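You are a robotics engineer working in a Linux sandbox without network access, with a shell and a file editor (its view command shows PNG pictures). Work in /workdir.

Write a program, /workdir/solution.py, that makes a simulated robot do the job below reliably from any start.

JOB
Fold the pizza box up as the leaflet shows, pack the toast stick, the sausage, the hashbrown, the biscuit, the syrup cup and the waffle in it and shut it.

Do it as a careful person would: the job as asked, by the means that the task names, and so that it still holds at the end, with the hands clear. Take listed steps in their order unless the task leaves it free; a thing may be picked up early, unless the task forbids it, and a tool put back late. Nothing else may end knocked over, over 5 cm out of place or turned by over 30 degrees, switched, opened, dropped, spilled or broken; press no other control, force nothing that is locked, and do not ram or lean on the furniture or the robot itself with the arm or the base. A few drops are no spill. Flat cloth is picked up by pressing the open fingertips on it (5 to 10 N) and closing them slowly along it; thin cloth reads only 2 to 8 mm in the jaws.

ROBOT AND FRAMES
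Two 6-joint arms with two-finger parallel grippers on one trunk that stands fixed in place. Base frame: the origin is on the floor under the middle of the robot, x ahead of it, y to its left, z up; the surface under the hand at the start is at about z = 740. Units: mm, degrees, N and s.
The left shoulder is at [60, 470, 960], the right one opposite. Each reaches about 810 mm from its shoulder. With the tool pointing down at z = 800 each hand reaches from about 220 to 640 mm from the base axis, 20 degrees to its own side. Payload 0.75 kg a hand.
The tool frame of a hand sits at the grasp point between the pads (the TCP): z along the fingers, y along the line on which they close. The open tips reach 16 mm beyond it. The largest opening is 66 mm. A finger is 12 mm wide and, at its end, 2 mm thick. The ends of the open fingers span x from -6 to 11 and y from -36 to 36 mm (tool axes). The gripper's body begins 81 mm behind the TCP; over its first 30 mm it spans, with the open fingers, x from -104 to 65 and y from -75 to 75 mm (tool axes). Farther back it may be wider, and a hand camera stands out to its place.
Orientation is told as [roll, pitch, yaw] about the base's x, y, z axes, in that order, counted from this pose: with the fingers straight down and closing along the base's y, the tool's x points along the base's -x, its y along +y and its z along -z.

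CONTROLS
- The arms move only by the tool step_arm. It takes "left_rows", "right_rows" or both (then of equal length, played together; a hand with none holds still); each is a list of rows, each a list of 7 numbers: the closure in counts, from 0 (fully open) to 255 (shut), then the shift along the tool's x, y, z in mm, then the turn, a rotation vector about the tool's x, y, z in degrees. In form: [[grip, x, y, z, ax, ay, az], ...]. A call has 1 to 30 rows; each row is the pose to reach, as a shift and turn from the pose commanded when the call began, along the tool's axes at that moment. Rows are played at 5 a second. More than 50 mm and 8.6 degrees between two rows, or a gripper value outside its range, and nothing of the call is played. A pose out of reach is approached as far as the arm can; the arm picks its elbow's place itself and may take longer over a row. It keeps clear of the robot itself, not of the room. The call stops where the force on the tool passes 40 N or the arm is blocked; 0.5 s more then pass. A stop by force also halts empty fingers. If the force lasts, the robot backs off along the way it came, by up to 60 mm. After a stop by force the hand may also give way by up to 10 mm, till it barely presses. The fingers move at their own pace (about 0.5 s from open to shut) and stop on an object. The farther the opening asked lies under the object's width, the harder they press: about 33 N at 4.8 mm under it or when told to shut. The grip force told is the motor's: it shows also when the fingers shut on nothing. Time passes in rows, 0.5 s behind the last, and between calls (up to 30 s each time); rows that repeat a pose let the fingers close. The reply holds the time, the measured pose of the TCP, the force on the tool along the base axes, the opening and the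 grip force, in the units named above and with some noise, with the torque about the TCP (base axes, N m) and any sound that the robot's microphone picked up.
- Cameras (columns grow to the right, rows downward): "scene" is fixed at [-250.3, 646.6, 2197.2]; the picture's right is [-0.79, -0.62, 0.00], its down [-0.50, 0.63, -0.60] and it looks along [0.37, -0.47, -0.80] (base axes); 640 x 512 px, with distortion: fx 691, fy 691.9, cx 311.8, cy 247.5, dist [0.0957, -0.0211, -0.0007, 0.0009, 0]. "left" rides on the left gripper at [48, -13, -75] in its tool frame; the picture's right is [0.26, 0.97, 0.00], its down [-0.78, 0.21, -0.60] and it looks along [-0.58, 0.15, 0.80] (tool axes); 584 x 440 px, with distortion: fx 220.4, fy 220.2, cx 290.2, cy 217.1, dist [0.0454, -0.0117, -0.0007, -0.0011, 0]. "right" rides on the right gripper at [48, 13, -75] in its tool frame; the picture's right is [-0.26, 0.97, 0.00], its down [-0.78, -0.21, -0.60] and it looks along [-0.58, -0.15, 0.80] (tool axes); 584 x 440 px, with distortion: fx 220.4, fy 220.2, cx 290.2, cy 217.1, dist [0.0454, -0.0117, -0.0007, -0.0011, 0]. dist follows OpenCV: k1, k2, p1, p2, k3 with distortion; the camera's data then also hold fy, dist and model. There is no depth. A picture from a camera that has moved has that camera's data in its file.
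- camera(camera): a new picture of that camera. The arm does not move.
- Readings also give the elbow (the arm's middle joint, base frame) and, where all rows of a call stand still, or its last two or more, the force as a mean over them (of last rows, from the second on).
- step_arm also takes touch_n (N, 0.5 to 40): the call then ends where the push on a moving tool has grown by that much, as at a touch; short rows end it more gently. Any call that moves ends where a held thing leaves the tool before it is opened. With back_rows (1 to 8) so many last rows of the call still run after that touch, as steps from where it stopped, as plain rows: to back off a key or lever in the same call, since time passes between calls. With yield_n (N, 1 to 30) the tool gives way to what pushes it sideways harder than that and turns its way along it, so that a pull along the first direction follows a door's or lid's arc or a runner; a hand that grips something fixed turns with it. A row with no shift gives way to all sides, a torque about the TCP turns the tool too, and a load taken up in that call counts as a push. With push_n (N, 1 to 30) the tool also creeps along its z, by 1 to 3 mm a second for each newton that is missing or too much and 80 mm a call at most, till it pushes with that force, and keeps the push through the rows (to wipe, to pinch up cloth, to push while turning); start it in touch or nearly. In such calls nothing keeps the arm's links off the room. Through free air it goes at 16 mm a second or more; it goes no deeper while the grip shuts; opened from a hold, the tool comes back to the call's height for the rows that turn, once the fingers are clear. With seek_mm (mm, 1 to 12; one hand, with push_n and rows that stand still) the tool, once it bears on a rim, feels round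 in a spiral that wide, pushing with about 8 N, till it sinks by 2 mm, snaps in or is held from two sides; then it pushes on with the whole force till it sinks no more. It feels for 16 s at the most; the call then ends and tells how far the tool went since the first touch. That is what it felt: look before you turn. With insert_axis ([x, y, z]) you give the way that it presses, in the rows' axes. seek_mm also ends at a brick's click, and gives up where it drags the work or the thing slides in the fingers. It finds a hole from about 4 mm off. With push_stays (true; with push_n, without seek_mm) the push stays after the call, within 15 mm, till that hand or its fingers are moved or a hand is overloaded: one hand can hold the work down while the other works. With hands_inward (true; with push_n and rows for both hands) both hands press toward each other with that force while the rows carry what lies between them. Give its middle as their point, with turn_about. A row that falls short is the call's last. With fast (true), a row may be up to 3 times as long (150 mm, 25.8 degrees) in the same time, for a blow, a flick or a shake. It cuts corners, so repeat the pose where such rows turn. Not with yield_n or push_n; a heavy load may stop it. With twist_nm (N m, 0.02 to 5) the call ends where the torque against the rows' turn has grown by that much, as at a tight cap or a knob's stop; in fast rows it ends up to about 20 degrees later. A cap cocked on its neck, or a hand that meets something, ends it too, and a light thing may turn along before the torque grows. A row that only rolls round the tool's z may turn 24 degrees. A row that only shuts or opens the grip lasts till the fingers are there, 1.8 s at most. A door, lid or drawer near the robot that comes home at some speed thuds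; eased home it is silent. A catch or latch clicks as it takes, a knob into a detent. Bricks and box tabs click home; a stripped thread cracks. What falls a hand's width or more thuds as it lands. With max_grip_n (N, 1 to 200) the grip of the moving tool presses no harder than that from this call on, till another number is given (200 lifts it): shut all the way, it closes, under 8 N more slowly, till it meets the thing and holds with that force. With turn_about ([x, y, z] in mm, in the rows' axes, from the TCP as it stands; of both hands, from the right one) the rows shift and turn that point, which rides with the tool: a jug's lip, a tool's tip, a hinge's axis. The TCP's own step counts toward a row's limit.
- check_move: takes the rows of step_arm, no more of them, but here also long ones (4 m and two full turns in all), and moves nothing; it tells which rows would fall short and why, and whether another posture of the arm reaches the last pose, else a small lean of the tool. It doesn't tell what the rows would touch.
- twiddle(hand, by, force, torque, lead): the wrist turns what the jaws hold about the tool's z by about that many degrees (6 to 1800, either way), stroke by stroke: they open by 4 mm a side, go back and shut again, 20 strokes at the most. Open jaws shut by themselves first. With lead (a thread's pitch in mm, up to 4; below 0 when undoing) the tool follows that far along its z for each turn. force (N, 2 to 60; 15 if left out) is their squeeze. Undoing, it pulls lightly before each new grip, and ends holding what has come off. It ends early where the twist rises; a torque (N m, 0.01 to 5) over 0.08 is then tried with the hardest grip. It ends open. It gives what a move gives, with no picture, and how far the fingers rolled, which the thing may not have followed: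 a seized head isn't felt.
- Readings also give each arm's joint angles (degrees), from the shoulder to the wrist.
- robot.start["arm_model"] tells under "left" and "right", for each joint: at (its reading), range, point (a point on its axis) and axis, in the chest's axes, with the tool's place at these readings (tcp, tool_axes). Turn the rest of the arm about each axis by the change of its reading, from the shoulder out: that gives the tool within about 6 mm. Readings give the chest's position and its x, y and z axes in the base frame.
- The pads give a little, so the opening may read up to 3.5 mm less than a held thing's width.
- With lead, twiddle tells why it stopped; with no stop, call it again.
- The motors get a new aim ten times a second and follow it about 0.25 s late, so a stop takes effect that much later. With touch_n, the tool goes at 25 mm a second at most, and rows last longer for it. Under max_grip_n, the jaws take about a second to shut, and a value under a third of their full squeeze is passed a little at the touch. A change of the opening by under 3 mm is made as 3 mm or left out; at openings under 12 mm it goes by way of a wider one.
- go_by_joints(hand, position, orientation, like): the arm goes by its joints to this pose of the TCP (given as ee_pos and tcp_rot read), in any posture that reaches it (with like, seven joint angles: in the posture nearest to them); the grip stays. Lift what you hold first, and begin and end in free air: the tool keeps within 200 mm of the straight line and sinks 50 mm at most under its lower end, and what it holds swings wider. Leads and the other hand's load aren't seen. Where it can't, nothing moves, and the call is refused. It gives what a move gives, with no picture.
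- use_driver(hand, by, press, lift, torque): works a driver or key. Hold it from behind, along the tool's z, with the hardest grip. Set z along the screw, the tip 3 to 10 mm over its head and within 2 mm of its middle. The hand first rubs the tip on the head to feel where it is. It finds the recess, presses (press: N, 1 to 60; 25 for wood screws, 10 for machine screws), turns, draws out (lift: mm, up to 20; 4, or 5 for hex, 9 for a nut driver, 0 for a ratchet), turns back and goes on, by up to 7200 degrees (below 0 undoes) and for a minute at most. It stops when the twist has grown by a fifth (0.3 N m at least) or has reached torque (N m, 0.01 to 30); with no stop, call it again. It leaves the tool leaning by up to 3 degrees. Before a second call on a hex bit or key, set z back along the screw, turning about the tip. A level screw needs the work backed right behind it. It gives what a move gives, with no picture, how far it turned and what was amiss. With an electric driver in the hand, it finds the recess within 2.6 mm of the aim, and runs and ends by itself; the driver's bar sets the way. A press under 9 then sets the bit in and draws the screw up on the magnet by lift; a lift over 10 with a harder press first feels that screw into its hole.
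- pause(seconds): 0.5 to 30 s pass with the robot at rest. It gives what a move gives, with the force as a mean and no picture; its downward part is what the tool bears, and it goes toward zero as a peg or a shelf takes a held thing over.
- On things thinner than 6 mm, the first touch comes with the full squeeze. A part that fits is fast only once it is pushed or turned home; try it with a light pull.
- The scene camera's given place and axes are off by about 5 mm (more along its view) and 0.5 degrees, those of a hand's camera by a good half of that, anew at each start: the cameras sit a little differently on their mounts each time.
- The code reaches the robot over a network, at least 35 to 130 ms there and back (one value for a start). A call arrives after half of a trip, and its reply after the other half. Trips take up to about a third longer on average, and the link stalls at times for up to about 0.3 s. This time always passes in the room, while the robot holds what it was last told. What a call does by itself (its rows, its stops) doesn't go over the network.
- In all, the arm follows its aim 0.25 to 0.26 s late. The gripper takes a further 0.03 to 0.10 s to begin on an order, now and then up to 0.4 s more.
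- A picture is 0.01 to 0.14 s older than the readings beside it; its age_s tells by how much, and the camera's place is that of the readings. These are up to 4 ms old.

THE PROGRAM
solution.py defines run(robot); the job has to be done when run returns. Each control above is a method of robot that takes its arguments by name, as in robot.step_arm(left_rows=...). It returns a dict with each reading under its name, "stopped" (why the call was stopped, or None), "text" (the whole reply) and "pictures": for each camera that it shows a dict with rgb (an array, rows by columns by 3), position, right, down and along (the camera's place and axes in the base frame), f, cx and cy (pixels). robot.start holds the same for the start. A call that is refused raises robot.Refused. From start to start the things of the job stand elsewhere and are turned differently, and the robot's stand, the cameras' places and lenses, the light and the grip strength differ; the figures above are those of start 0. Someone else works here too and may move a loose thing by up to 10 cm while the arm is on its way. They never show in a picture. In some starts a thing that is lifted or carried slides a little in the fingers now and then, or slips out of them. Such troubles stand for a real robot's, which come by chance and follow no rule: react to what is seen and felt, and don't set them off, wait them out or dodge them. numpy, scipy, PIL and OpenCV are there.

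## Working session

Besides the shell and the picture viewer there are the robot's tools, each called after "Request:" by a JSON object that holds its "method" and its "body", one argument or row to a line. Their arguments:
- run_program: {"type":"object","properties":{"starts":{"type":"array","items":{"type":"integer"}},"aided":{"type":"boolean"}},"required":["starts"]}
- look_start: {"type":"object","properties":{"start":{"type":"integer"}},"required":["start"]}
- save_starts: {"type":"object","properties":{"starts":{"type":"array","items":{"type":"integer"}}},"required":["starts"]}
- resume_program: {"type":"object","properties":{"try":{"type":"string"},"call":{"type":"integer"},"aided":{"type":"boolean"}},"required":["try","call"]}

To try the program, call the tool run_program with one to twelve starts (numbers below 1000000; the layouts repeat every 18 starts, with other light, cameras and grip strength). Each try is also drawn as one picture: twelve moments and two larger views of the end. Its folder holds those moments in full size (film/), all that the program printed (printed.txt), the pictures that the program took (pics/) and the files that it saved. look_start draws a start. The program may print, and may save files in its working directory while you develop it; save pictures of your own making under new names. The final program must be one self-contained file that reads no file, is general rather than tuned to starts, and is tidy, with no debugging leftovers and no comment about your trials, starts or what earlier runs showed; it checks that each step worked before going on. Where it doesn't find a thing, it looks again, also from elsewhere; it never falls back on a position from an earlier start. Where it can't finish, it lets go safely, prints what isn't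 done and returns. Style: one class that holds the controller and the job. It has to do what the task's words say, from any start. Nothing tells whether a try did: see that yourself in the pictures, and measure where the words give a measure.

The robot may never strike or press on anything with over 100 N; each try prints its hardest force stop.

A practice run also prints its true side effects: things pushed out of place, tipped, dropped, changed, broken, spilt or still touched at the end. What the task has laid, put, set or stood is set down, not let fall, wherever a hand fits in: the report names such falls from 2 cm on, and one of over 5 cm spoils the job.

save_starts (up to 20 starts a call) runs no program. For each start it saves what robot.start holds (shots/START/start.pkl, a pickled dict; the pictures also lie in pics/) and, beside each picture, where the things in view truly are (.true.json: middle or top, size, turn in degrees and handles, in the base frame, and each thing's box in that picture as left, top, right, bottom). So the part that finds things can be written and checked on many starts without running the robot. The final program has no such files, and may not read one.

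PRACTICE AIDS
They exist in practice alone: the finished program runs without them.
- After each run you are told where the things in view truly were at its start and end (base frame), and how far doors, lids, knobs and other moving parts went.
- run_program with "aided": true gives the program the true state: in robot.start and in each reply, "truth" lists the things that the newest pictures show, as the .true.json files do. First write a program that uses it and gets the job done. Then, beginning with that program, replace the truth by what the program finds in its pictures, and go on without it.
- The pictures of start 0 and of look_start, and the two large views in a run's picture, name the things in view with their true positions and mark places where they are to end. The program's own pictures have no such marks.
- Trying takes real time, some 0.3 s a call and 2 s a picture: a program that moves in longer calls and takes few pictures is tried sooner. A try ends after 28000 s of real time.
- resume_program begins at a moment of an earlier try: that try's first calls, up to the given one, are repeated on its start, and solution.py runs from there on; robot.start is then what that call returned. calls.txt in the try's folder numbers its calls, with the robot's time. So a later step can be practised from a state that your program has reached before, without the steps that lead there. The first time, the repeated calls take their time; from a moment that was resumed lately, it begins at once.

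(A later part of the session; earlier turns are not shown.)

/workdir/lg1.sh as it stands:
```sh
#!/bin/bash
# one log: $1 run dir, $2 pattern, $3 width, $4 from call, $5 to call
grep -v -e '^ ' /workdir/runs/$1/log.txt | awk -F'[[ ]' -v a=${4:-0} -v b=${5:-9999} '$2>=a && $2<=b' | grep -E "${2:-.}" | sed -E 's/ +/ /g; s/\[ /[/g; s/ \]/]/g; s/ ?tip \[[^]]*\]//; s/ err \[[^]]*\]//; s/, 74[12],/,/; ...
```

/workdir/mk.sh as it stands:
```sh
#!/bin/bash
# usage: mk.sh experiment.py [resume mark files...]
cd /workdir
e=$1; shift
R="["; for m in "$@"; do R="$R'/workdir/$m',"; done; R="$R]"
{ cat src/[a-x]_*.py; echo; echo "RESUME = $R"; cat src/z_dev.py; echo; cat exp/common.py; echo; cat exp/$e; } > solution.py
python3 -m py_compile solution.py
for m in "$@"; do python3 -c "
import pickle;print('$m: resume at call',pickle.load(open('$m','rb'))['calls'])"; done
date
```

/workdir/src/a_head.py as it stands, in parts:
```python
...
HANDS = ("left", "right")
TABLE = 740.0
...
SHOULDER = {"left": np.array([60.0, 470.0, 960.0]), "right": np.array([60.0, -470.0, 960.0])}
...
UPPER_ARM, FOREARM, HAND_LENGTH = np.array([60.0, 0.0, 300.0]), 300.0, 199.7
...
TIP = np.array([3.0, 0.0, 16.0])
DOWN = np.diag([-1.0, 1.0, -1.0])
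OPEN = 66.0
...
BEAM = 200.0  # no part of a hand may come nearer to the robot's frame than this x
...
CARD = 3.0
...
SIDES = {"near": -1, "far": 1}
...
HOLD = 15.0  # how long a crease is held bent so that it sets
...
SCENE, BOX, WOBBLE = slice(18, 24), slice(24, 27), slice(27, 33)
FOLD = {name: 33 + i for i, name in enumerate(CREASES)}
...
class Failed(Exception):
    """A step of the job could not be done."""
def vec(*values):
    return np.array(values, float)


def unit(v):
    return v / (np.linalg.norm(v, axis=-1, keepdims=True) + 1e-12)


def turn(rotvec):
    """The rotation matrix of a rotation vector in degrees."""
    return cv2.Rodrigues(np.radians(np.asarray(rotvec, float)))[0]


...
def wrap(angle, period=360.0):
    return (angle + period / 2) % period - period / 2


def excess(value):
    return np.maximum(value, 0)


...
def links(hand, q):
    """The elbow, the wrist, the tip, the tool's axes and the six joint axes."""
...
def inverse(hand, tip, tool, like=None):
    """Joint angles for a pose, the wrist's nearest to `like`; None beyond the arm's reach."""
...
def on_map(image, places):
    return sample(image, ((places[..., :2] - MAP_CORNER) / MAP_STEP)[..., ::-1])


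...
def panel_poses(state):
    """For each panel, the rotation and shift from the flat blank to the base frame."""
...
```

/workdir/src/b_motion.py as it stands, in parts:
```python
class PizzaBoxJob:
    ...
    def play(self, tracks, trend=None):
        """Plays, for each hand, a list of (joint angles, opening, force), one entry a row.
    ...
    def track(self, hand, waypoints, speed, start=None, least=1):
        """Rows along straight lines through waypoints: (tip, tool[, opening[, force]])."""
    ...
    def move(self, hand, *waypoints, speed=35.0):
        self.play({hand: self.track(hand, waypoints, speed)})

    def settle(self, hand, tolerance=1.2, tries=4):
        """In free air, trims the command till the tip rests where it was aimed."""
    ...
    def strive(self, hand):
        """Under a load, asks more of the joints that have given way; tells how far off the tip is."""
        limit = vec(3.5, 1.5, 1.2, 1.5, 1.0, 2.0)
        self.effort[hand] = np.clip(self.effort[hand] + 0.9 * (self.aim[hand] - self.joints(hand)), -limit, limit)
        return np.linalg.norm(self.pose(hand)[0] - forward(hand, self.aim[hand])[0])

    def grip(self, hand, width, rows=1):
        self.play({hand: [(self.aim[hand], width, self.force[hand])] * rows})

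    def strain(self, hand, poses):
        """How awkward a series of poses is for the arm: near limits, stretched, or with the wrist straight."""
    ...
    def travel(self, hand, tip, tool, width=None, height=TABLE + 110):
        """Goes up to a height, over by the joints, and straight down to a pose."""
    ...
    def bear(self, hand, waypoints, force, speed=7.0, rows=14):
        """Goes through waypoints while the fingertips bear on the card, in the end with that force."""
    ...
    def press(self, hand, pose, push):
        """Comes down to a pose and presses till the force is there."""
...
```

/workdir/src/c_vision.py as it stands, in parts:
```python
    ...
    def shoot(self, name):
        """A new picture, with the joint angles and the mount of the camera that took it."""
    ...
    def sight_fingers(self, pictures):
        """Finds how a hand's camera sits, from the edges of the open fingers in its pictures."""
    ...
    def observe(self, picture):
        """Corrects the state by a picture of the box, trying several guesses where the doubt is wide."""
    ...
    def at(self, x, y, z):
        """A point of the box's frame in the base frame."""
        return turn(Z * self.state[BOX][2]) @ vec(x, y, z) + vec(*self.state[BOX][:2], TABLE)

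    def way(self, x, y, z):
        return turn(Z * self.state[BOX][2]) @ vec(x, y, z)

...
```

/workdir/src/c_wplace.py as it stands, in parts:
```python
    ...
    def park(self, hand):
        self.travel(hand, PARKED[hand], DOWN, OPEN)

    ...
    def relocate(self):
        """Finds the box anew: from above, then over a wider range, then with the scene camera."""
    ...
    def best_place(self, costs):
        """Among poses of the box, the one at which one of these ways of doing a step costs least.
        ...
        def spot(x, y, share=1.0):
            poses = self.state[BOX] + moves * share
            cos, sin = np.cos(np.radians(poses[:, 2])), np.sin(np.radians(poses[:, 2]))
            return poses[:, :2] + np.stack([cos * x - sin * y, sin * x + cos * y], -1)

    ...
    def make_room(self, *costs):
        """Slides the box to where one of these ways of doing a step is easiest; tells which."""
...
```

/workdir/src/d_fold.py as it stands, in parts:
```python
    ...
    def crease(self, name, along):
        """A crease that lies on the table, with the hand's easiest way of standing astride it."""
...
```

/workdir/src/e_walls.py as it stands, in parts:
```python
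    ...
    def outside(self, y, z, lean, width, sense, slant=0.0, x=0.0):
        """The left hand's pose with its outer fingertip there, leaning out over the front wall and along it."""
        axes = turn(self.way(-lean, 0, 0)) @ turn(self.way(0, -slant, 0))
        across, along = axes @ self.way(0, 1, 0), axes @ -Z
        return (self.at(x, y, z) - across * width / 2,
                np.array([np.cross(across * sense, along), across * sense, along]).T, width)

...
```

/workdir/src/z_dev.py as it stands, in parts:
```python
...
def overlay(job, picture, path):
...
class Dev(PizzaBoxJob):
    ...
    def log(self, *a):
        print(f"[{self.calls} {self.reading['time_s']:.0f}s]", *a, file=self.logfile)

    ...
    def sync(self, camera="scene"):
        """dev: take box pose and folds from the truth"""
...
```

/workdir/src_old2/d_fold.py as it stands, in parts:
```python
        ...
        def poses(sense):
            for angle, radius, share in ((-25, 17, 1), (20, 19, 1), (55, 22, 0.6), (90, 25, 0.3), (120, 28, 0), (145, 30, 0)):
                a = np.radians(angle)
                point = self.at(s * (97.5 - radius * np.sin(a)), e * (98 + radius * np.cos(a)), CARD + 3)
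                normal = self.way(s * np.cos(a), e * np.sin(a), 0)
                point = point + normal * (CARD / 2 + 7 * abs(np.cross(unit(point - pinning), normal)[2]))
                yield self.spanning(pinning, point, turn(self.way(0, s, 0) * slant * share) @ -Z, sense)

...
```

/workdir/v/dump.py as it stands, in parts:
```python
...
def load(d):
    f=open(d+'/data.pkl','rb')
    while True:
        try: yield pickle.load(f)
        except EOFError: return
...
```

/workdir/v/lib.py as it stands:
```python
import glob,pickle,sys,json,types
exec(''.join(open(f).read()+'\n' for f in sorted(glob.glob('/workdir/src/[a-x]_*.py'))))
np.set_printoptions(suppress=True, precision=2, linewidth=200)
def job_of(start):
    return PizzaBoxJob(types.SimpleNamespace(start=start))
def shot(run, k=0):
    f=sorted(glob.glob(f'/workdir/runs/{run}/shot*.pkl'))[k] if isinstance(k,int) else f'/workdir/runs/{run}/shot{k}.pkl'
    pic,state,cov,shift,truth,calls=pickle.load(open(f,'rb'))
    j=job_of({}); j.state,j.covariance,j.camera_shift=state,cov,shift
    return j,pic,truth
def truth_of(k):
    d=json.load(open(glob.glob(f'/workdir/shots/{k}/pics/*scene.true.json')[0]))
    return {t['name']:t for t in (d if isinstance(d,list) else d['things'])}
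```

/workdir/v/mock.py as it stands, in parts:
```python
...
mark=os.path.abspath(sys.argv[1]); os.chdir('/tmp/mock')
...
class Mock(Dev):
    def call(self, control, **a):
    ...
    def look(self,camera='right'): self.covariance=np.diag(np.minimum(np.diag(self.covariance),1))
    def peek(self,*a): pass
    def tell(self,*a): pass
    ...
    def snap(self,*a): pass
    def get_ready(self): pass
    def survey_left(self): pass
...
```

```bash
cd /workdir && cat > v/lay3.py <<'E'
exec(open('/workdir/v/lib.py').read())
edge=[210,178,230,190,282,194,178,190,166,186,166,274,278,298,274,170,170,278]
j=job_of({}); j.aim={h:np.zeros(6) for h in HANDS}
def ok(p,m=3):
    q=inverse('left',*p[:2]); 
    if q is None: return False
    w=np.linalg.norm(links('left',q)[1]-SHOULDER['left'])
    return w<594
for i in range(18):
    T={}
    for c in ('left','right','scene'):
        for t in json.load(open(f'shots/{i}/pics/000_{c}.true.json'))['things']: T[t['name']]=t
    bd=T.get('serving board') or {5:dict(centre=[405,110],yaw=-86),9:dict(centre=[345,170],yaw=-5)}[i]
    Rb=turn(Z*bd['yaw'])[:2,:2]; cb=np.array(bd['centre'][:2],float)
    def dist(p):
        q=np.abs((p-cb)@Rb)-[95,150]; return np.hypot(*np.maximum(q,0).T)
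    s=f"{i:2d}"
    for yaw in (-45,-30,-15,0,15,30):
        Ry=turn(Z*yaw)[:2,:2]; best=(9999,)
        fr=np.r_[np.c_[np.linspace(-98,98,9),np.full(9,165)],[[0,180]]]@Ry.T
        body=np.array([[-100,100],[-100,-100],[-92,-323],[-87,-345]])@Ry.T
        for x in range(250,560,10):
            if (x+body[:,0]).min()<120 or x<edge[i]+70 or (Ry@[0,170])[0]+x<edge[i]+25: continue
            for y in range(-450,200,5):
                if dist(fr+[x,y]).min()<20: break
                d=np.hypot(*(Ry@[0,101.5]+[x,y]-SHOULDER['left'][:2]))
                if d<best[0]: best=(d,x,y)
        if len(best)>1:
            j.state[BOX]=[best[1],best[2],yaw]
            sl=next((sl for sl in range(0,50,5) if ok(j.outside(103,22,0,10,1,sl))),99)
            s2=next((sl for sl in range(0,50,5) if ok(j.outside(153,1,33,66,1,sl)) and ok(j.outside(102,47,42,66,1,sl)) and ok(j.outside(103,25,22,34,1,sl))),99)
            s+=" | %4d %3d,%4d s%2d/%2d"%(*best,sl,s2)
    print(s)
E
python3 v/lay3.py
```

```text
 0 |  767 550,-125 s99/99 |  710 370,-230 s45/30 |  639 300,-210 s25/ 0 |  614 280,-205 s25/ 0 |  618 280,-215 s99/ 0 |  637 320,-220 s99/ 0
 1 |  513 460, 195 s 0/ 0 |  534 510, 195 s 0/ 0 |  494 300, -45 s 0/ 0 |  450 250, -40 s 0/ 0 |  461 250, -60 s 0/ 0 |  481 290, -65 s 0/ 0
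 2 |  759 430,-220 s99/99 |  672 370,-185 s30/20 |  594 300,-160 s 5/ 0 |  589 300,-170 s 5/ 0 |  582 300,-170 s 0/ 0 |  602 340,-175 s99/ 0
 3 |  569 520, 195 s 0/20 |  646 520, -15 s20/15 |  617 300,-185 s15/ 0 |  579 260,-175 s 0/ 0 |  564 260,-165 s 0/ 0 |  578 300,-165 s 0/ 0
 4 |  737 550, -80 s45/99 |  667 370,-180 s25/15 |  632 360,-170 s20/ 0 |  616 360,-170 s20/ 0 |  616 360,-180 s99/ 0 |  636 400,-185 s99/ 0
 5 |  588 540, 195 s 0/25 |  684 370,-200 s35/20 |  626 300,-195 s20/ 0 |  601 270,-195 s10/ 0 |  600 270,-200 s99/ 0 |  619 310,-205 s99/ 0
 6 |  541 490, 195 s 0/10 |  562 540, 195 s 0/ 5 |  617 310,-180 s15/ 0 |  580 250,-180 s 0/ 0 |  556 250,-160 s 0/ 0 |  542 290,-130 s 0/ 0
 7 |  588 540, 195 s 0/25 |  655 370,-165 s25/15 |  603 300,-170 s10/ 0 |  574 260,-170 s 0/ 0 |  567 270,-165 s 0/ 0 |  591 310,-175 s99/ 0
 8 |  550 500, 195 s 0/10 |  572 550, 195 s 0/10 |  704 300,-280 s99/35 |  666 250,-270 s99/10 |  657 250,-265 s99/ 0 |  668 280,-265 s99/99
 9 |  486 430, 195 s 0/ 0 |  506 480, 195 s 0/ 0 |  526 530, 195 s 0/ 0 |  579 260,-175 s 0/ 0 |  583 260,-185 s 0/ 0 |  602 300,-190 s99/ 0
10 |  706 550, -30 s35/45 |  672 370,-185 s30/20 |  594 300,-160 s 5/ 0 |  552 250,-150 s 0/ 0 |  556 250,-160 s 0/ 0 |  567 280,-160 s 0/ 0
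11 |  597 550, 195 s 5/30 |  701 370,-220 s40/30 |  662 350,-210 s35/10 |  638 350,-200 s40/ 0 |  648 350,-220 s99/ 0 |  668 390,-225 s99/99
12 |  731 430,-185 s45/40 |  634 370,-140 s15/10 |  601 350,-140 s 5/ 0 |  585 350,-140 s 0/ 0 |  562 350,-125 s 0/ 0 |  578 390,-125 s 0/ 0
13 |  784 430,-250 s99/99 |  706 370,-225 s40/30 |  676 370,-215 s40/15 |  678 370,-235 s99/20 |  602 370,-160 s25/ 0 |  597 410,-135 s99/ 0
14 |  760 530,-135 s99/99 |  684 370,-200 s35/20 |  644 350,-190 s25/ 5 |  638 350,-200 s40/ 0 |  611 350,-180 s99/ 0 |  627 390,-180 s99/ 0
15 |  795 550,-165 s99/99 |  767 370,-295 s99/99 |  690 300,-265 s99/25 |  647 250,-250 s99/ 0 |  643 250,-250 s99/ 0 |  654 280,-250 s99/ 0
16 |  578 530, 195 s 0/20 |  659 370,-170 s25/15 |  568 300,-130 s 0/ 0 |  505 250,-100 s 0/ 0 |  424 250, -20 s 0/ 0 |  399 280,  20 s 0/ 0
17 |  647 430, -75 s20/20 |  594 370, -90 s 5/ 0 |  551 350, -80 s 0/ 0 |  525 350, -70 s 0/ 0 |  531 350, -90 s 0/ 0 |  557 390,-100 s 0/ 0
```

```bash
cd /workdir && grep -h -E 'swept|leant' runs/050_start*/log.txt | sed -E 's/ +/ /g; s/tip \[[^]]*\]//' | cut -c1-200 | head -20; grep -E '   row' runs/050_start12/log.txt | sed -E 's/ +/ /g' | cut -c1-190 | head -24; ./lg1.sh 034_start8 'touch|up|top|in|over' 160 | tail -22
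```

```text
[60 114s] leant  err [ 0.5 -1.6 -2.1] w 7.8 gf 4.8 F [ 2.1 0.2 11.2] box (347, -212, 741, 7, 0) FFE=-1 FBE=-1 far=135
[72 135s] swept 173 inset 45.1 35.2  err [11. -1. 10.] w 16.7 gf 9.5 F [ 5.2 -0.5 23.6] box (345, -213, 741, 7, 0) FFE=-12 FBE=-12 far=142
[122 242s] leant  err [-6.2 -1. -2.9] w 6.2 gf 0.0 F [-2.2 -0.3 15.4] box (464, -247, 741, -46, 0) NFE=-1 near=129 NBE=-1 far=85
[133 261s] swept 156 inset 41.8 34.0  err [-8.7 -0.1 0.7] w 21.4 gf 5.8 F [-2.7 1.3 18.8] box (467, -250, 741, -46, 0) NFE=-4 near=138 NBE=-5 far=85
[276 544s] leant  err [-1.5 5. -1.6] w 7.4 gf 2.2 F [0.2 3.8 6.4] box (519, -457, 741, 16, 0) NFE=78 inner=85 top=45 near=83 FFE=78 NBE=73 far=71
[323 644s] leant  err [-0. 2. -4.1] w 5.9 gf 5.7 F [-0.9 -0.5 16.5] box (371, -502, 742, 56, 0) near=83 NBE=72 NW=146 FBE=74
[331 661s] swept 169 inset 48.8 43.7  err [-4.7 0.6 -0.8] w 15.8 gf 0.1 F [-1.7 -0.7 16.5] box (373, -501, 742, 56, 0) near=83 NBE=72 NW=168 FBE=74
[400 821s] leant  err [-2.5 1. -2.9] w 7.4 gf 7.3 F [-1.3 -0.4 14.8] box (368, -481, 742, 109, 0) NBE=72 NW=100 FW=146 FBE=74 far=71
[410 840s] swept 170 inset 47.9 47.3  err [ 0.4 -1.1 -0.6] w 15.8 gf 0.0 F [ 0.8 -2.3 16.7] box (369, -483, 742, 108, 0) NBE=72 NW=100 FW=169 FBE=74 far=71
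[478 1011s] swept 165 inset 29.2 31.2  err [-0.9 0.1 1.2] w 15.2 gf 14.1 F [ 2. 0.6 20.6] box (514, -672, 742, 176, 0) NBE=72 flap=159 NW=100 FW=102 FBE=74 far=86
[50 90s] leant  err [ 0.7 1.2 -2.2] w 10.0 gf 16.3 F [-2. -0.9 9.8] box (437, -240, 741, -14, 0) NFE=-4 near=137 NBE=-4
[61 110s] swept 156 inset 41.5 35.1  err [-7.4 1. 1.1] w 21.5 gf 7.1 F [-3.3 -1.1 22.8] box (439, -241, 741, -15, 0) NFE=-8 near=139 NBE=-8
[155 304s] leant  err [ 6.4 -2.6 -3.3] w 4.8 gf 0.1 F [ 3.8 -0.9 14.4] box (450, -237, 741, -60, 0) near=83 far=129
[163 319s] swept 156 inset 40.1 30.0  err [10.9 -1.4 0.2] w 20.4 gf 5.1 F [ 3.8 -0.8 17.8] box (449, -236, 741, -59, 0) near=83 FFE=-3 FBE=-3 far=136
[57 106s] leant  err [-1.8 -0.1 -2.6] w 9.2 gf 15.9 F [-0.6 -0.2 10.6] box (329, -333, 741, 13, 0) FFE=-3 far=136 FBE=-3
[67 124s] swept 156 inset 42.0 39.6  err [3.2 0.6 1.3] w 21.1 gf 5.6 F [ 4.3 -0.9 13.1] box (322, -337, 741, 15, 0) FFE=-3 far=137 FBE=-3
[110 223s] leant  err [-6.4 -3.1 -2.2] w 5.5 gf 0.1 F [-3.1 -1.9 4.6] box (389, -333, 741, -24, 0) near=16 far=83
[131 262s] leant  err [-4.3 -1. -2.2] w 5.9 gf 1.6 F [-0.7 -1.4 16.4] box (387, -332, 741, -23, 0) NFE=-1 near=134 far=82 NBE=-1
[139 278s] swept 156 inset 42.5 37.4  err [-6.3 0.2 2.8] w 22.6 gf 7.6 F [-3.9 -4.5 23.8] box (390, -332, 741, -23, 0) NFE=-7 near=140 far=82 NBE=-7
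[305 613s] leant  err [-0.2 -2.1 -3.6] w 7.0 gf 6.0 F [-1.7 0.1 16.2] box (374, -564, 742, 11, 0) top=7 inner=130 NFE=74 FFE=73 near=80 far=83 NBE=73
[145 295s] row [-75.1 65.3 2.3] [-122.9 110.3 5.1] w 65.7 cmd 63.6 gf 0.0 F [ 0.2 -2.1 18.6] [467.0, -251.0, 741.0] 0 near=83 FFE=-4 far=85
[146 296s] row [-74.5 65. 2.3] [-110. 116.5 5.2] w 62.6 cmd 61.2 gf 0.1 F [ 0.7 -1.3 19.1] [467.0, -251.0, 741.0] 0 NFE=6 near=84 FFE=-4 far=85
[147 297s] row [-73.9 64.7 2.3] [-95.3 117.4 5.1] w 57.0 cmd 57.7 gf 0.0 F [ 0.7 5.9 11.2] [467.0, -251.0, 741.0] 0 NFE=22 near=94 FFE=-4 far=85
[148 298s] row [-73.4 63.9 2.3] [-81.6 116.2 4.7] w 53.0 cmd 53.0 gf 0.7 F [ 0.9 2.7 11.4] [467.0, -251.0, 741.0] 0 NFE=53 near=92 FFE=-4 far=85
[149 299s] row [-73.4 64.4 2.4] [-69.2 105.4 4.2] w 41.2 cmd 41.0 gf 0.0 F [ 0.2 4.2 10.5] [468.0, -250.0, 741.0] 0 NFE=86 near=86 FFE=-4 far=85
[150 300s] row [-73.5 64.7 2.4] [-65.3 98.7 4.1] w 35.0 cmd 35.0 gf 0.2 F [ 0.3 5. 10.4] [468.0, -250.0, 741.0] 0 NFE=100 near=83 FFE=-4 far=85
[151 301s] row [-73.5 64.6 2.3] [-65.2 98.9 4. ] w 35.3 cmd 35.0 gf 0.1 F [ 1.7 1.3 14.6] [468.0, -250.0, 741.0] 0 NFE=100 near=83 FFE=-4 far=85
[152 302s] row [-73.4 65.5 2.4] [-63. 86.6 3.7] w 23.6 cmd 23.7 gf 0.1 F [ 1.8 3.9 11. ] [469.0, -249.0, 741.0] 0 NFE=123 near=79 FFE=-4 far=85
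[153 303s] row [-73.3 65.6 2.4] [-64.5 76.3 3.1] w 13.9 cmd 13.7 gf 0.0 F [1.1 4.4 9.7] [469.0, -249.0, 741.0] 0 NFE=138 near=76 FFE=-4 far=85
[154 304s] row [-72.3 65.9 2.3] [-67.8 69.3 2.6] w 5.6 cmd 5.0 gf 10.1 F [-0.2 2.9 7.4] [470.0, -249.0, 741.0] 0 NFE=147 near=74 FFE=-4 far=85
[155 305s] row [-72.3 65.8 2.3] [-67.6 69.4 2.6] w 5.9 cmd 5.0 gf 3.4 F [ 2. 3. 10.6] [470.0, -249.0, 741.0] 0 NFE=147 near=74 FFE=-4 far=85
[156 306s] row [-76.1 62.4 2.2] [-53.8 84.3 3.4] w 31.3 cmd 30.0 gf 3.0 F [ -0.3 -11.1 24. ] [466.0, -249.0, 741.0] 0 NFE=115 near=74 FFE=-4 far=85
[157 307s] row [-77.8 61.4 2. ] [-41.2 102.7 3.8] w 55.2 cmd 54.0 gf 3.1 F [ -0.3 -11.4 23.5] [464.0, -248.0, 741.0] 0 NFE=89 near=74 FFE=-4 far=85
[158 308s] row [-78.5 61. 1.9] [-36.3 111.7 3.6] w 66.0 cmd 66.0 gf 0.0 F [ -2.9 -11.8 24. ] [464.0, -248.0, 741.0] 0 NFE=79 near=74 FFE=-4 far=85
[159 309s] row [-78.5 61.1 2. ] [-36.4 111.9 3.9] w 66.0 cmd 66.0 gf 0.1 F [-1.4 -6.1 21.2] [464.0, -248.0, 741.0] 0 NFE=79 near=74 FFE=-4 far=85
171 touch w 65.9 gf 0.0 F [-5. 9.6 8.8] (316,-266,-3) top=50 inner=26 NFE=70 FFE=74 NBE=69 FBE=64
172 up w 65.9 gf 0.1 F [-2. 2.4 0.9] (316,-266,-3) top=50 inner=26 NFE=70 FFE=74 NBE=69 FBE=64
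173 up w 65.9 gf 0.0 F [1.6 -1.2 -1.] (316,-266,-3) top=50 inner=26 NFE=70 FFE=74 NBE=69 FBE=64
174 up w 65.9 gf 0.1 F [0.4 3.3 -2.8] (316,-266,-3) top=50 front=8 inner=26 NFE=70 FFE=74 NBE=69 FBE=64
175 up w 65.9 gf 0.7 F [1. 3.4 -4.] (318,-268,-4) top=50 front=18 inner=26 NFE=70 FFE=74 NBE=69 FBE=64
176 up w 65.9 gf 0.1 F [0.4 5.5 -0.5] (319,-268,-4) top=50 front=49 inner=26 NFE=70 FFE=74 NBE=69 FBE=64
177 up w 65.9 gf 0.1 F [1.5 4.7 0.9] (319,-268,-4) top=48 front=64 inner=26 NFE=79 FFE=78 NBE=69 FBE=64
178 up w 65.9 gf 0.1 F [1.4 2.4 4.7] (319,-268,-4) top=44 front=76 inner=25 NFE=90 FFE=88 NBE=69 FBE=64
179 up w 65.1 gf 0.0 F [5.2 -2.3 10.1] (319,-268,-4) top=38 front=88 inner=23 NFE=104 FFE=102 NBE=69 FBE=64
180 top w 64.8 gf 0.1 F [6.8 -1.1 11.8] (319,-268,-4) top=36 front=92 inner=22 NFE=111 FFE=109 NBE=69 FBE=64
181 top w 64.8 gf 0.0 F [6. -1.8 13.8] (319,-268,-4) top=36 front=91 inner=22 NFE=108 FFE=106 NBE=69 FBE=64
182 top w 64.8 gf 0.2 F [3.1 7.6 15.8] (319,-268,-4) top=36 front=88 inner=22 NFE=103 FFE=101 NBE=69 FBE=64
183 MARK up call 183
184 in w 47.7 gf 2.3 F [2.6 2.2 6.8] (319,-268,-4) top=41 front=94 inner=27 NFE=117 FFE=114 NBE=69 FBE=64
185 over w 44.4 gf 0.0 F [-1.2 10.2 14.2] (319,-270,-4) top=41 front=96 inner=32 NFE=123 FFE=120 NBE=69 FBE=64
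186 NOTE [stops so far: 1,the hardest at 40 N,stopped in row 6 (left hand): the force on the tool passed its limit at 40 N (the readings are from after the stop
187 NOTE [stops so far: 1,the hardest at 40 N]
```

```bash
cd /workdir && cp -r src src_old5 && cat > src/e_walls.py <<'E'

    # ------------------------------------------------------------------ the front wall

    def together(self, *steps, speed=7.0):
        """Moves both hands in step; a step gives, for each hand, a waypoint."""
        tracks = {hand: [(self.aim[hand], self.width[hand], self.force[hand])] for hand in HANDS}
        for step in steps:
            parts = {hand: self.track(hand, [step[hand]], speed, tracks[hand][-1]) for hand in HANDS}
            count = max(map(len, parts.values()))
            for hand in HANDS:
                start = tracks[hand][-1]
                tracks[hand] += self.track(hand, [step[hand]], speed, start, count)
        self.play({hand: track[1:] for hand, track in tracks.items()})

    def outside(self, y, z, lean, width, sense, slant=0.0, x=0.0):
        """The left hand's pose with its outer fingertip there, leaning out over the front wall and along it."""
        axes = turn(self.way(-lean, 0, 0)) @ turn(self.way(0, -slant, 0))
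        across, along = axes @ self.way(0, 1, 0), axes @ -Z
        return (self.at(x, y, z) - across * width / 2,
                np.array([np.cross(across * sense, along), across * sense, along]).T, width)

    def holding_floor(self, height=0.0):
        """The right hand's pose with both fingertips on the back of the floor."""
        return self.at(0, -62, CARD + 1.5 + height), self.tool((0, 0.4, -1), (-1, 0, 0)), 56.0

    def front_cost(self, spot):
        """The cost of working on the front wall with the left hand, while the right one holds the floor."""
        wall = spot(0, 101.5)
        ahead, toward = spot(0, 102.5) - wall, SHOULDER["left"][:2] - wall
        reach = np.linalg.norm(toward, axis=1)
        bearing = np.degrees(np.arctan2(ahead[:, 0] * toward[:, 1] - ahead[:, 1] * toward[:, 0], (ahead * toward).sum(1)))
        return (0.4 * excess(reach - 540) + 2 * excess(reach - 690) + 1.2 * excess(np.abs(bearing - 35) - 8)
                + 2 * excess(BEAM + 105 - np.minimum(wall[:, 0], spot(0, -100)[:, 0] + 10))
                + 3 * excess(15 - on_map(self.room, spot(0, 175))) + 3 * excess(25 - on_map(self.support, spot(0, 165))))

    def slant_for(self, *poses):
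        """The least slant along the front wall with which the left hand reaches these poses."""
        for slant in range(0, 41, 4):
            wrists = [tip - tool @ (TIP + Z * HAND_LENGTH) for tip, tool, _ in (pose(slant) for pose in poses)]
            if max(np.linalg.norm(wrist - SHOULDER["left"]) for wrist in wrists) < 590:
                return slant
        return None

    def survey_left(self):
        """Learns how the left hand and its camera sit, from views of the box's front."""
        toward = (self.at(0, 100, 0) - SHOULDER["left"]) * [1, 1, 0]
        out, pictures = unit(toward), []
        for back, side, lean, yaw, height in ((150, 0, 10, 0, 170), (110, 50, 30, 60, 160), (110, -10, 30, -60, 160),
                                              (50, 20, 38, -90, 150), (50, 20, 38, 90, 150)):
            tip = SHOULDER["left"] + out * min(np.linalg.norm(toward) - back, 560 + 3.3 * lean) + np.cross(Z, out) * side
            tool = turn(np.cross(out, Z) * lean) @ turn(Z * (np.degrees(np.arctan2(out[1], out[0])) + yaw)) @ DOWN
            self.travel("left", vec(max(tip[0], BEAM + 130), tip[1], TABLE + height), tool, height=0)
            pictures.append(self.shoot("left"))
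        self.sight_fingers(pictures)
        for picture in pictures:
            self.observe(picture)

    def fold_front(self):
        """The left hand raises the front wall, rolls the inner wall over the ears and clamps the two together."""
        arc = [(101.5 + r * np.cos(np.radians(a)), 1.5 + r * np.sin(np.radians(a)), 33 + 9 * (a / 90) ** 2, OPEN)
               for r, a in ((51, 3), (50.5, 8), (49, 16), (47, 30), (46, 45), (46, 60), (46, 72), (46, 82), (45.5, 89))]
        over = [(102, 47, 42, 46), (103, 36, 35, 45), (103, 28, 28, 42), (103, 25, 22, 34)]
        sense = min((1, -1), key=lambda sense: self.strain("left", [self.outside(*arc[-1], sense, 20)]))
        slant = self.slant_for(*[partial(self.outside, *step, sense) for step in arc[3:] + over])
        if slant is None:
            raise Failed("the left hand can't reach the front wall")
        self.log("front", sense, slant)
        self.travel("left", *self.outside(175, 80, 33, OPEN, sense))
        self.look("left")
        self.travel("right", *self.holding_floor(12))
        self.settle("right")
        self.press("right", self.holding_floor(), 18)
        held = self.pose("right")[0] - self.at(0, 0, 0)

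        def go(*steps, slant=slant, tries=1, speed=4):
            for _ in range(tries):
                self.state[BOX][:2] = (self.pose("right")[0] - held)[:2]
                self.move("left", *[self.outside(*step, sense, slant) for step in steps], speed=speed)
                self.tell(f"go {np.round(steps[-1])}", "left")
                if self.strive("left") < 2:
                    return
                steps = steps[-1:]

        self.move("left", self.outside(190, 60, 33, OPEN, sense), self.outside(172, 10, 33, OPEN, sense), speed=14)
        self.settle("left")
        self.press("left", self.outside(168, 1.2, 33, OPEN, sense), 6)
        self.bear("left", [self.outside(153, 1.2, 33, OPEN, sense)], -Z * 4, speed=3)
        self.tell("touch", "left")
        for k, step in enumerate(arc):
            go(step, slant=slant * min(k / 4, 1), tries=3 if step is arc[-1] else 1)
        self.peek("up")
        self.squeeze = 20.0
        for step in over:
            go(step)
        self.peek("over")
        clamp = [(103, 24, 12, 24), (103, 22, 4, 14), (103, 22, 0, 9)]
        nearer = 0
        while nearer < 70:
            slant = self.slant_for(*[partial(self.outside, y + nearer, *rest, sense) for y, *rest in clamp])
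            if slant is not None and slant < 14:
                break
            nearer += 10
        slant = self.slant_for(*[partial(self.outside, y + nearer, *rest, sense) for y, *rest in clamp])
        self.log("nearer", nearer, slant)
        if slant is None:
            raise Failed("the left hand can't clamp the front wall")
        if nearer:
            self.state[BOX][:2] += self.way(0, nearer, 0)[:2]
            self.together({"left": self.outside(*over[-1], sense, slant),
                           "right": (*self.holding_floor(), self.force["right"] + self.way(0, 7, 0))}, speed=6)
            self.tell("dragged", "left")
        for step in clamp:
            go(step, slant=slant, tries=2)
        self.peek("clamped")
        self.hook("clamped", sense, slant)

    # ------------------------------------------------------------------ the lid

    def lid_pose(self, back, lid):
        """The lid's rotation and shift with the back wall and the lid folded that far."""
        state = self.state.copy()
        state[[FOLD["back"], FOLD["lid"]]] = back, lid
        return panel_poses(state)["lid"]

    def lift_lid(self):
        """Takes the far wing between the fingers and swings the lid up, so that it stays half raised."""
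        def pose(back, lid, sense, width, height=0.0):
            rotation, shift = self.lid_pose(back, lid)
            return (rotation @ vec(92, -262, 22 + height) + shift,
                    rotation @ turn(X * 30) @ turn(Z * 90 * sense) @ DOWN, width)

        swing = [(0, 0), (8, 8), (16, 16), (26, 25), (36, 34), (46, 42), (55, 50)]
        sense = min((1, -1), key=lambda sense: self.strain("right", [pose(*angles, sense, 0) for angles in swing]))
        self.travel("right", *pose(0, 0, sense, 40, 45))
        self.settle("right")
        self.move("right", pose(0, 0, sense, 40), speed=12)
        self.squeeze = 200.0
        self.grip("right", 0, rows=2)
        self.peek("wing held")
        for angles in swing[1:]:
            self.move("right", pose(*angles, sense, 0), speed=12)
            self.peek(f"swing {angles}")
        self.call("pause", seconds=HOLD)
        self.move("right", *[pose(*angles, sense, 0) for angles in swing[-2:2:-1]], speed=12)
        self.grip("right", 40, rows=2)
        self.move("right", pose(*swing[3], sense, 40, 60), speed=20)
        self.peek("lid free")

    def pushing(self, back, lid, along, lean, gap=0.0):
        """The right hand's pose with both fingertips on the lid's outer face, that far from its crease."""
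        rotation, shift = self.lid_pose(back, lid)
        return (rotation @ vec(0, -157.2 - along, -3 - gap) + shift,
                turn(self.way(lean, 0, 0)) @ self.tool(-Z, -X), 50.0)

    def push_lid(self):
        steps = [(12, 10, 160, 62), (25, 20, 155, 62), (40, 28, 150, 60), (58, 28, 110, 56), (75, 25, 65, 52),
                 (88, 28, 55, 46), (90, 40, 55, 38), (90, 50, 55, 30), (90, 60, 58, 24), (90, 70, 62, 18),
                 (90, 80, 70, 12), (90, 88, 80, 8)]
        self.travel("right", *self.pushing(0, 12, 230, 62), height=TABLE + 260)
        for step in steps:
            self.move("right", self.pushing(*step), speed=10)
            self.peek(f"push {step}")
E
cat > exp/common.py <<'E'
E
cat > exp/e16.py <<'E'
def home(j):
    def turned(spot):
        a = spot(0, 1) - spot(0, 0)
        yaw = np.degrees(np.arctan2(-a[:, 0], a[:, 1])) % 360
        return 3 * np.where(yaw > 270, 0, yaw) + 0.2 * np.linalg.norm(spot(0, -80) - [400, -400], axis=1)
    j.relocate()
    for k in range(5):
        if -40 < wrap(j.state[BOX][2]) < 40: break
        goal, wall, _ = j.best_place([turned])
        j.shift(wall, goal); j.relocate(); j.tell("shifted")

def experiment(j):
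    j.sync("right")
    home(j)
    j.make_room(j.front_cost)
    for side in SIDES:
        j.shift(side, j.state[BOX].copy())
    j.relocate(); j.tell("ready")
    j.park("right")
    j.survey_left()
    j.mark("ready")
    def hook(name, sense, slant):
        j.squeeze = 200.0
        j.grip("left", 0, rows=3); j.peek("hard"); j.tell("hard", "left")
        j.squeeze = 12.0
        j.grip("left", 0, rows=2)
        j.move("left", (*j.outside(103, 14, 0, 9, sense, slant)[:2], 0, -Z * 10), speed=2); j.peek("down"); j.tell("down", "left")
        j.squeeze = 200.0
        j.move("left", (*j.outside(103, 16, 0, 9, sense, slant)[:2], 0), speed=2); j.grip("left", 0, rows=2); j.peek("hard2"); j.tell("hard2", "left")
        j.move("left", j.outside(113, 18, 0, 30, sense, slant), speed=5); j.peek("loose")
        j.move("left", j.outside(130, 90, 20, 40, sense, slant), speed=12); j.peek("left off")
        j.move("right", j.holding_floor(80), speed=12); j.peek("right off")
        j.mark("latched")
        j.sense = sense
    j.hook = hook
    j.fold_front()
    j.relocate(); j.tell("latched")
    j.lift_lid()
    j.sync("scene")
    j.travel("left", *j.outside(125, 30, 42, 0, j.sense, 10))
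    j.move("left", j.outside(106, 25, 42, 0, j.sense, 10), speed=5)
    j.push_lid()
    j.press("right", j.pushing(90, 90, 100, 8), 8); j.peek("pressed")
    j.call("pause", seconds=10)
    j.move("right", j.pushing(90, 90, 100, 8, 15), speed=3); j.peek("released")
    j.move("right", j.pushing(90, 90, 100, 8, 150), speed=15); j.peek("released")
    j.snap("scene")
    j.tell("end")
E
./mk.sh e16.py runs/050_start12/mark_flap.pkl && sed -i 's/    def get_ready(self): pass/    def get_ready(self): pass\n    def sync(self,*a): pass/' v/mock.py && python3 v/mock.py runs/050_start12/mark_flap.pkl; cat /tmp/mock/log.txt | cut -c1-150
```

```text
runs/050_start12/mark_flap.pkl: resume at call 483
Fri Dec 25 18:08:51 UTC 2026
Traceback (most recent call last):
  File "/workdir/v/mock.py", line 31, in <module>
    try: experiment(j)
         ~~~~~~~~~~^^^
  File "<string>", line 1545, in experiment
  File "<string>", line 1297, in lift_lid
  File "<string>", line 404, in move
  File "<string>", line 398, in track
Failed: the right hand can't reach [ 442. -205.  883.]

calls 556 time 1203
[485 1039s] place [-180.  240.  -60.] 381 350 now 575 room 51
[492 1062s] place [  0.  72. -60.] 195 170 now 351 room 54
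[497 1077s] place [ 72.  36. -60.] 25 1 now 171 room 148
[502 1093s] place [-60. 204.   6.] 37 11 now 275 room 17
[507 1107s] place [0. 0. 0.] 11 11 now 11 room 17
[517 1131s] MARK ready call 517
[517 1131s] front 1 0
[536 1166s] nearer 0 0
[547 1183s] MARK latched call 547
```

```bash
cd /workdir && python3 - <<'E'
import re
s=open('src/e_walls.py').read()
s=s.replace("rotation @ turn(X * 30) @ turn(Z * 90 * sense) @ DOWN, width)","rotation @ turn(X * 48) @ turn(Z * 90 * sense) @ DOWN, width)")
s=s.replace("""        sense = min((1, -1), key=lambda sense: self.strain("right", [pose(*angles, sense, 0) for angles in swing]))
""","""        sense = 1
        self.log("strain", [self.strain("right", [pose(*angles, sense, 0) for angles in swing]) for sense in (1, -1)], pose(0, 0, 1, 0)[1][:, 0])
""")
open('src/e_walls.py','w').write(s)
E
./mk.sh e16.py runs/050_start12/mark_flap.pkl && python3 v/mock.py runs/050_start12/mark_flap.pkl; tail -3 /tmp/mock/log.txt | cut -c1-150
```

```text
runs/050_start12/mark_flap.pkl: resume at call 483
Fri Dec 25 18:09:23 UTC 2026
calls 580 time 1275
[536 1166s] nearer 0 0
[547 1183s] MARK latched call 547
[548 1187s] strain [inf, inf] [ 0.  -0.7 -0.7]
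```

```bash
cd /workdir && python3 - <<'E'
s=open('src/e_walls.py').read()
s=s.replace("""            self.move("right", pose(*angles, sense, 0), speed=12)
            self.peek(f"swing {angles}")
""","""            if self.strain("right", [pose(*angles, sense, 0)]) == np.inf:
                swing = swing[:swing.index(angles)]
                break
            self.move("right", pose(*angles, sense, 0), speed=12)
            self.peek(f"swing {angles}")
""")
open('src/e_walls.py','w').write(s)
E
./mk.sh e16.py runs/050_start12/mark_flap.pkl && python3 v/mock.py runs/050_start12/mark_flap.pkl; tail -3 runs/050_start12/calls.txt
```

```text
runs/050_start12/mark_flap.pkl: resume at call 483
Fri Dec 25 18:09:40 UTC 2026
calls 579 time 1272
481 1030.9 s step_arm
482 1032.7 s step_arm
483 1032.8 s camera
```

Request:
{"method": "resume_program", "body": {
  "try": "050_start12",
  "call": 483,
  "aided": true
}}

```text
start 12: the program ran to its end; ended at 1168 s after 52 calls; force stops 0; side effects: none; picture: runs/052_start12/film.png
truly, at the start (base frame, mm): pizza box middle [543.0, -251.0, 741.0], turned -175.0 degrees; toast stick middle [453.0, 91.0, 762.0], turned -35.0 degrees; pizza box inside top [543.0, -253.0, 743.0], turned -175.0 degrees; sausage middle [481.0, 145.0, 762.0], turned -40.0 degrees; hashbrown middle [501.0, 230.0, 760.0], turned 51.0 degrees; biscuit middle [573.0, 176.0, 764.0], turned -37.0 degrees; syrup cup middle [558.0, 306.0, 763.0], turned -37.0 degrees; waffle middle [625.0, 246.0, 760.0], turned -34.0 degrees; pizza box right front ear middle [410.0, -134.0, 741.0], turned to -0.0 degrees (shut 90.0, open 0.0); serving board middle [522.0, 183.0, 746.0], turned -37.0 degrees; pizza box inner wall middle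 [528.0, -64.0, 741.0], turned to -0.0 degrees (shut 90.0, open 0.0); pizza box wall top middle [531.0, -94.0, 741.0], turned to -0.0 degrees (shut 90.0, open 0.0); pizza box front wall middle [533.0, -123.0, 741.0], turned to -0.0 degrees (shut 90.0, open 0.0); pizza box right side middle [420.0, -261.0, 741.0], turned to 0.0 degrees (shut 90.0, open 0.0); pizza box left front ear middle [656.0, -114.0, 741.0], turned to -0.0 degrees (shut 90.0, open 0.0); pizza box right back ear middle [431.0, -388.0, 741.0], turned to 0.0 degrees (shut 90.0, open 0.0)
truly, at the end (base frame, mm): pizza box middle [361.0, -127.0, 742.0], turned -175.0 degrees; toast stick middle [453.0, 91.0, 762.0], turned -35.0 degrees; pizza box inside top [362.0, -129.0, 743.0], turned -175.0 degrees; sausage middle [481.0, 145.0, 762.0], turned -40.0 degrees; hashbrown middle [501.0, 230.0, 760.0], turned 51.0 degrees; biscuit middle [573.0, 176.0, 764.0], turned -37.0 degrees; syrup cup middle [558.0, 306.0, 763.0], turned -37.0 degrees; waffle middle [625.0, 246.0, 760.0], turned -34.0 degrees; pizza box inner wall middle [348.0, 43.0, 769.0], turned to 44.0 degrees (shut 90.0, open 0.0); pizza box right front ear middle [282.0, -28.0, 771.0], turned to 77.4 degrees (shut 90.0, open 0.0); pizza box wall top middle [349.0, 30.0, 743.0], turned to 24.4 degrees (shut 90.0, open 0.0); pizza box front wall middle [351.0, 1.0, 742.0], turned to 0.4 degrees (shut 90.0, open 0.0); pizza box left front ear middle [423.0, -17.0, 770.0], turned to 77.3 degrees (shut 90.0, open 0.0); pizza box right side middle [262.0, -135.0, 768.0], turned to 83.0 degrees (shut 90.0, open 0.0); pizza box left side middle [459.0, -119.0, 768.0], turned to 86.2 degrees (shut 90.0, open 0.0); serving board middle [522.0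, 183.0, 746.0], turned -37.0 degrees
truly, parts that move: pizza box right front ear turns from 90 (shut) to 0 (open) degrees: -0 at the start, -8.5 to 147 on the way, 77.4 at the end; pizza box inner wall turns from 90 (shut) to 0 (open) degrees: -0 at the start, -0.4 to 84.6 on the way, 44 at the end; pizza box wall top turns from 90 (shut) to 0 (open) degrees: -0 at the start, -0 to 44.7 on the way, 24.4 at the end; pizza box front wall turns from 90 (shut) to 0 (open) degrees: -0 at the start, -0.2 to 3.7 on the way, 0.4 at the end; pizza box right side turns from 90 (shut) to 0 (open) degrees: 0 at the start, 0 to 138.8 on the way, 83 at the end; pizza box left front ear turns from 90 (shut) to 0 (open) degrees: -0 at the start, -17 to 140 on the way, 77.3 at the end; pizza box right back ear turns from 90 (shut) to 0 (open) degrees: 0 at the start, -8.5 to 138.6 on the way, 71.9 at the end; pizza box lid turns from 90 (shut) to 0 (open) degrees: 0 at the start, -0.3 to 0.1 on the way, 0 at the end
.py", line 730, in observe
    raise Failed("the box isn't where it was")
<run_path>.Failed: the box isn't where it was
```

```bash
cd /workdir; ./lg1.sh 052_start12 . 200; grep -A8 Traceback runs/052_start12/log.txt | tail -6; ls runs/052_start12
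```

```text
484 sync [514. -675. 175.4] {NBE: 72,flap: 97,NW: 100,FW: 102,FBE: 74,far: 86}
487 look right 131/3 d [-6.6 0.3 0.4] near=89~1/83 NFE=91~1/77
487 place [-168. 240. -60.] 381 352 now 574 room 47
495 look right 116/1 d [-7.2 0.2 -0.1] near=89~1/83 NFE=91~1/77
495 shifted w 63.9 gf 0.1 F [0.3 1.5 -1.4] (367,-424,126) NFE=77 near=83 FFE=77 NBE=72 FW=102 FBE=74 far=86
495 place [-24. 84. -60.] 227 203 now 384 room 27
501 look right 120/11 d [-7.3 1.2 -0.4] near=89~1/83 NFE=91~1/77
501 shifted w 65.7 gf 0.0 F [-1.7 2.2 -1.2] (369,-347,70) NFE=77 near=83 FFE=77 NBE=72 FBE=74 far=86
501 place [24. 24. -60.] 52 29 now 218 room 171
507 look right 158/3 d [-6.9 1.4 0.2] near=89~1/83 NFE=91~1/77
507 shifted w 65.7 gf 0.0 F [-3.1 -0.1 -0.9] (393,-322,10) NFE=77 near=83 FFE=77 NBE=72 FW=102 FBE=74 far=86
507 place [-36. 192. -6.] 39 15 now 235 room 20
513 look right 141/2 d [-6.8 0. -0.4] near=89~1/83 NFE=91~1/77
513 place [0. 0. 0.] 16 16 now 16 room 19
523 look right 159/2 d [-6.6 -0.1 -0.4] near=89~1/83 NFE=91~1/77
523 ready w 65.7 gf 0.0 F [2.8 0.9 0.8] (361,-127,5) NFE=77 near=83 FFE=77 NBE=72 FW=102 FBE=74 far=86
535 look left 57/12 d [-6.6 -0.1 -0.4] inner=60~4/44 near=89~1/83 NFE=91~1/77
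535 look left 53/1 d [-6.8 0.3 -0.4] inner=60~4/44 near=89~1/83 NFE=91~1/77
535 look left 34/11 d [-6.6 0.1 -0.4] inner=60~4/44 near=89~1/83 NFE=91~1/77
535 Traceback (most recent call last):
535 MARK end call 535
    ~~~~~~~~~~^^^^^
  File "solution.py", line 1531, in experiment
    j.survey_left()
    ~~~~~~~~~~~~~^^
  File "solution.py", line 1212, in survey_left
    self.observe(picture)
calls.txt
data.pkl
film
film.png
log.txt
mark_end.pkl
ov_0487_look.png
ov_0495_look.png
ov_0501_look.png
ov_0507_look.png
ov_0513_look.png
ov_0523_look.png
ov_0535_look.png
pics
printed.txt
shot0484.pkl
shot0487.pkl
shot0495.pkl
shot0501.pkl
shot0507.pkl
shot0513.pkl
shot0523.pkl
shot0526.pkl
shot0528.pkl
shot0530.pkl
shot0532.pkl
shot0535.pkl
solution.py
```

```bash
cd /workdir && cat > v/ov.py <<'E'
"""ov.py run shot... : pictures with the estimated (red) and the true-angle (green) outline"""
exec(open('/workdir/v/lib.py').read())
exec(open('/workdir/src/z_dev.py').read().split('class Dev')[0])
ims=[]
for k in sys.argv[2:]:
    j,p,t=shot(sys.argv[1],k.zfill(4))
    if not j.camera_shift.get(p['name'],X).any(): j.camera_shift[p['name']]=vec(0,0,-1.7)
    overlay(j,p,'/tmp/o.png'); ims.append(cv2.resize(cv2.imread('/tmp/o.png'),(760,572),interpolation=cv2.INTER_AREA))
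while len(ims)%2 and len(ims)>1: ims.append(ims[0]*0)
cv2.imwrite('/workdir/v/a.png',np.vstack([np.hstack(ims[k:k+2]) for k in range(0,len(ims),2)]))
E
python3 v/ov.py 052_start12 523 528 532 535
```

```text
(no output)
```

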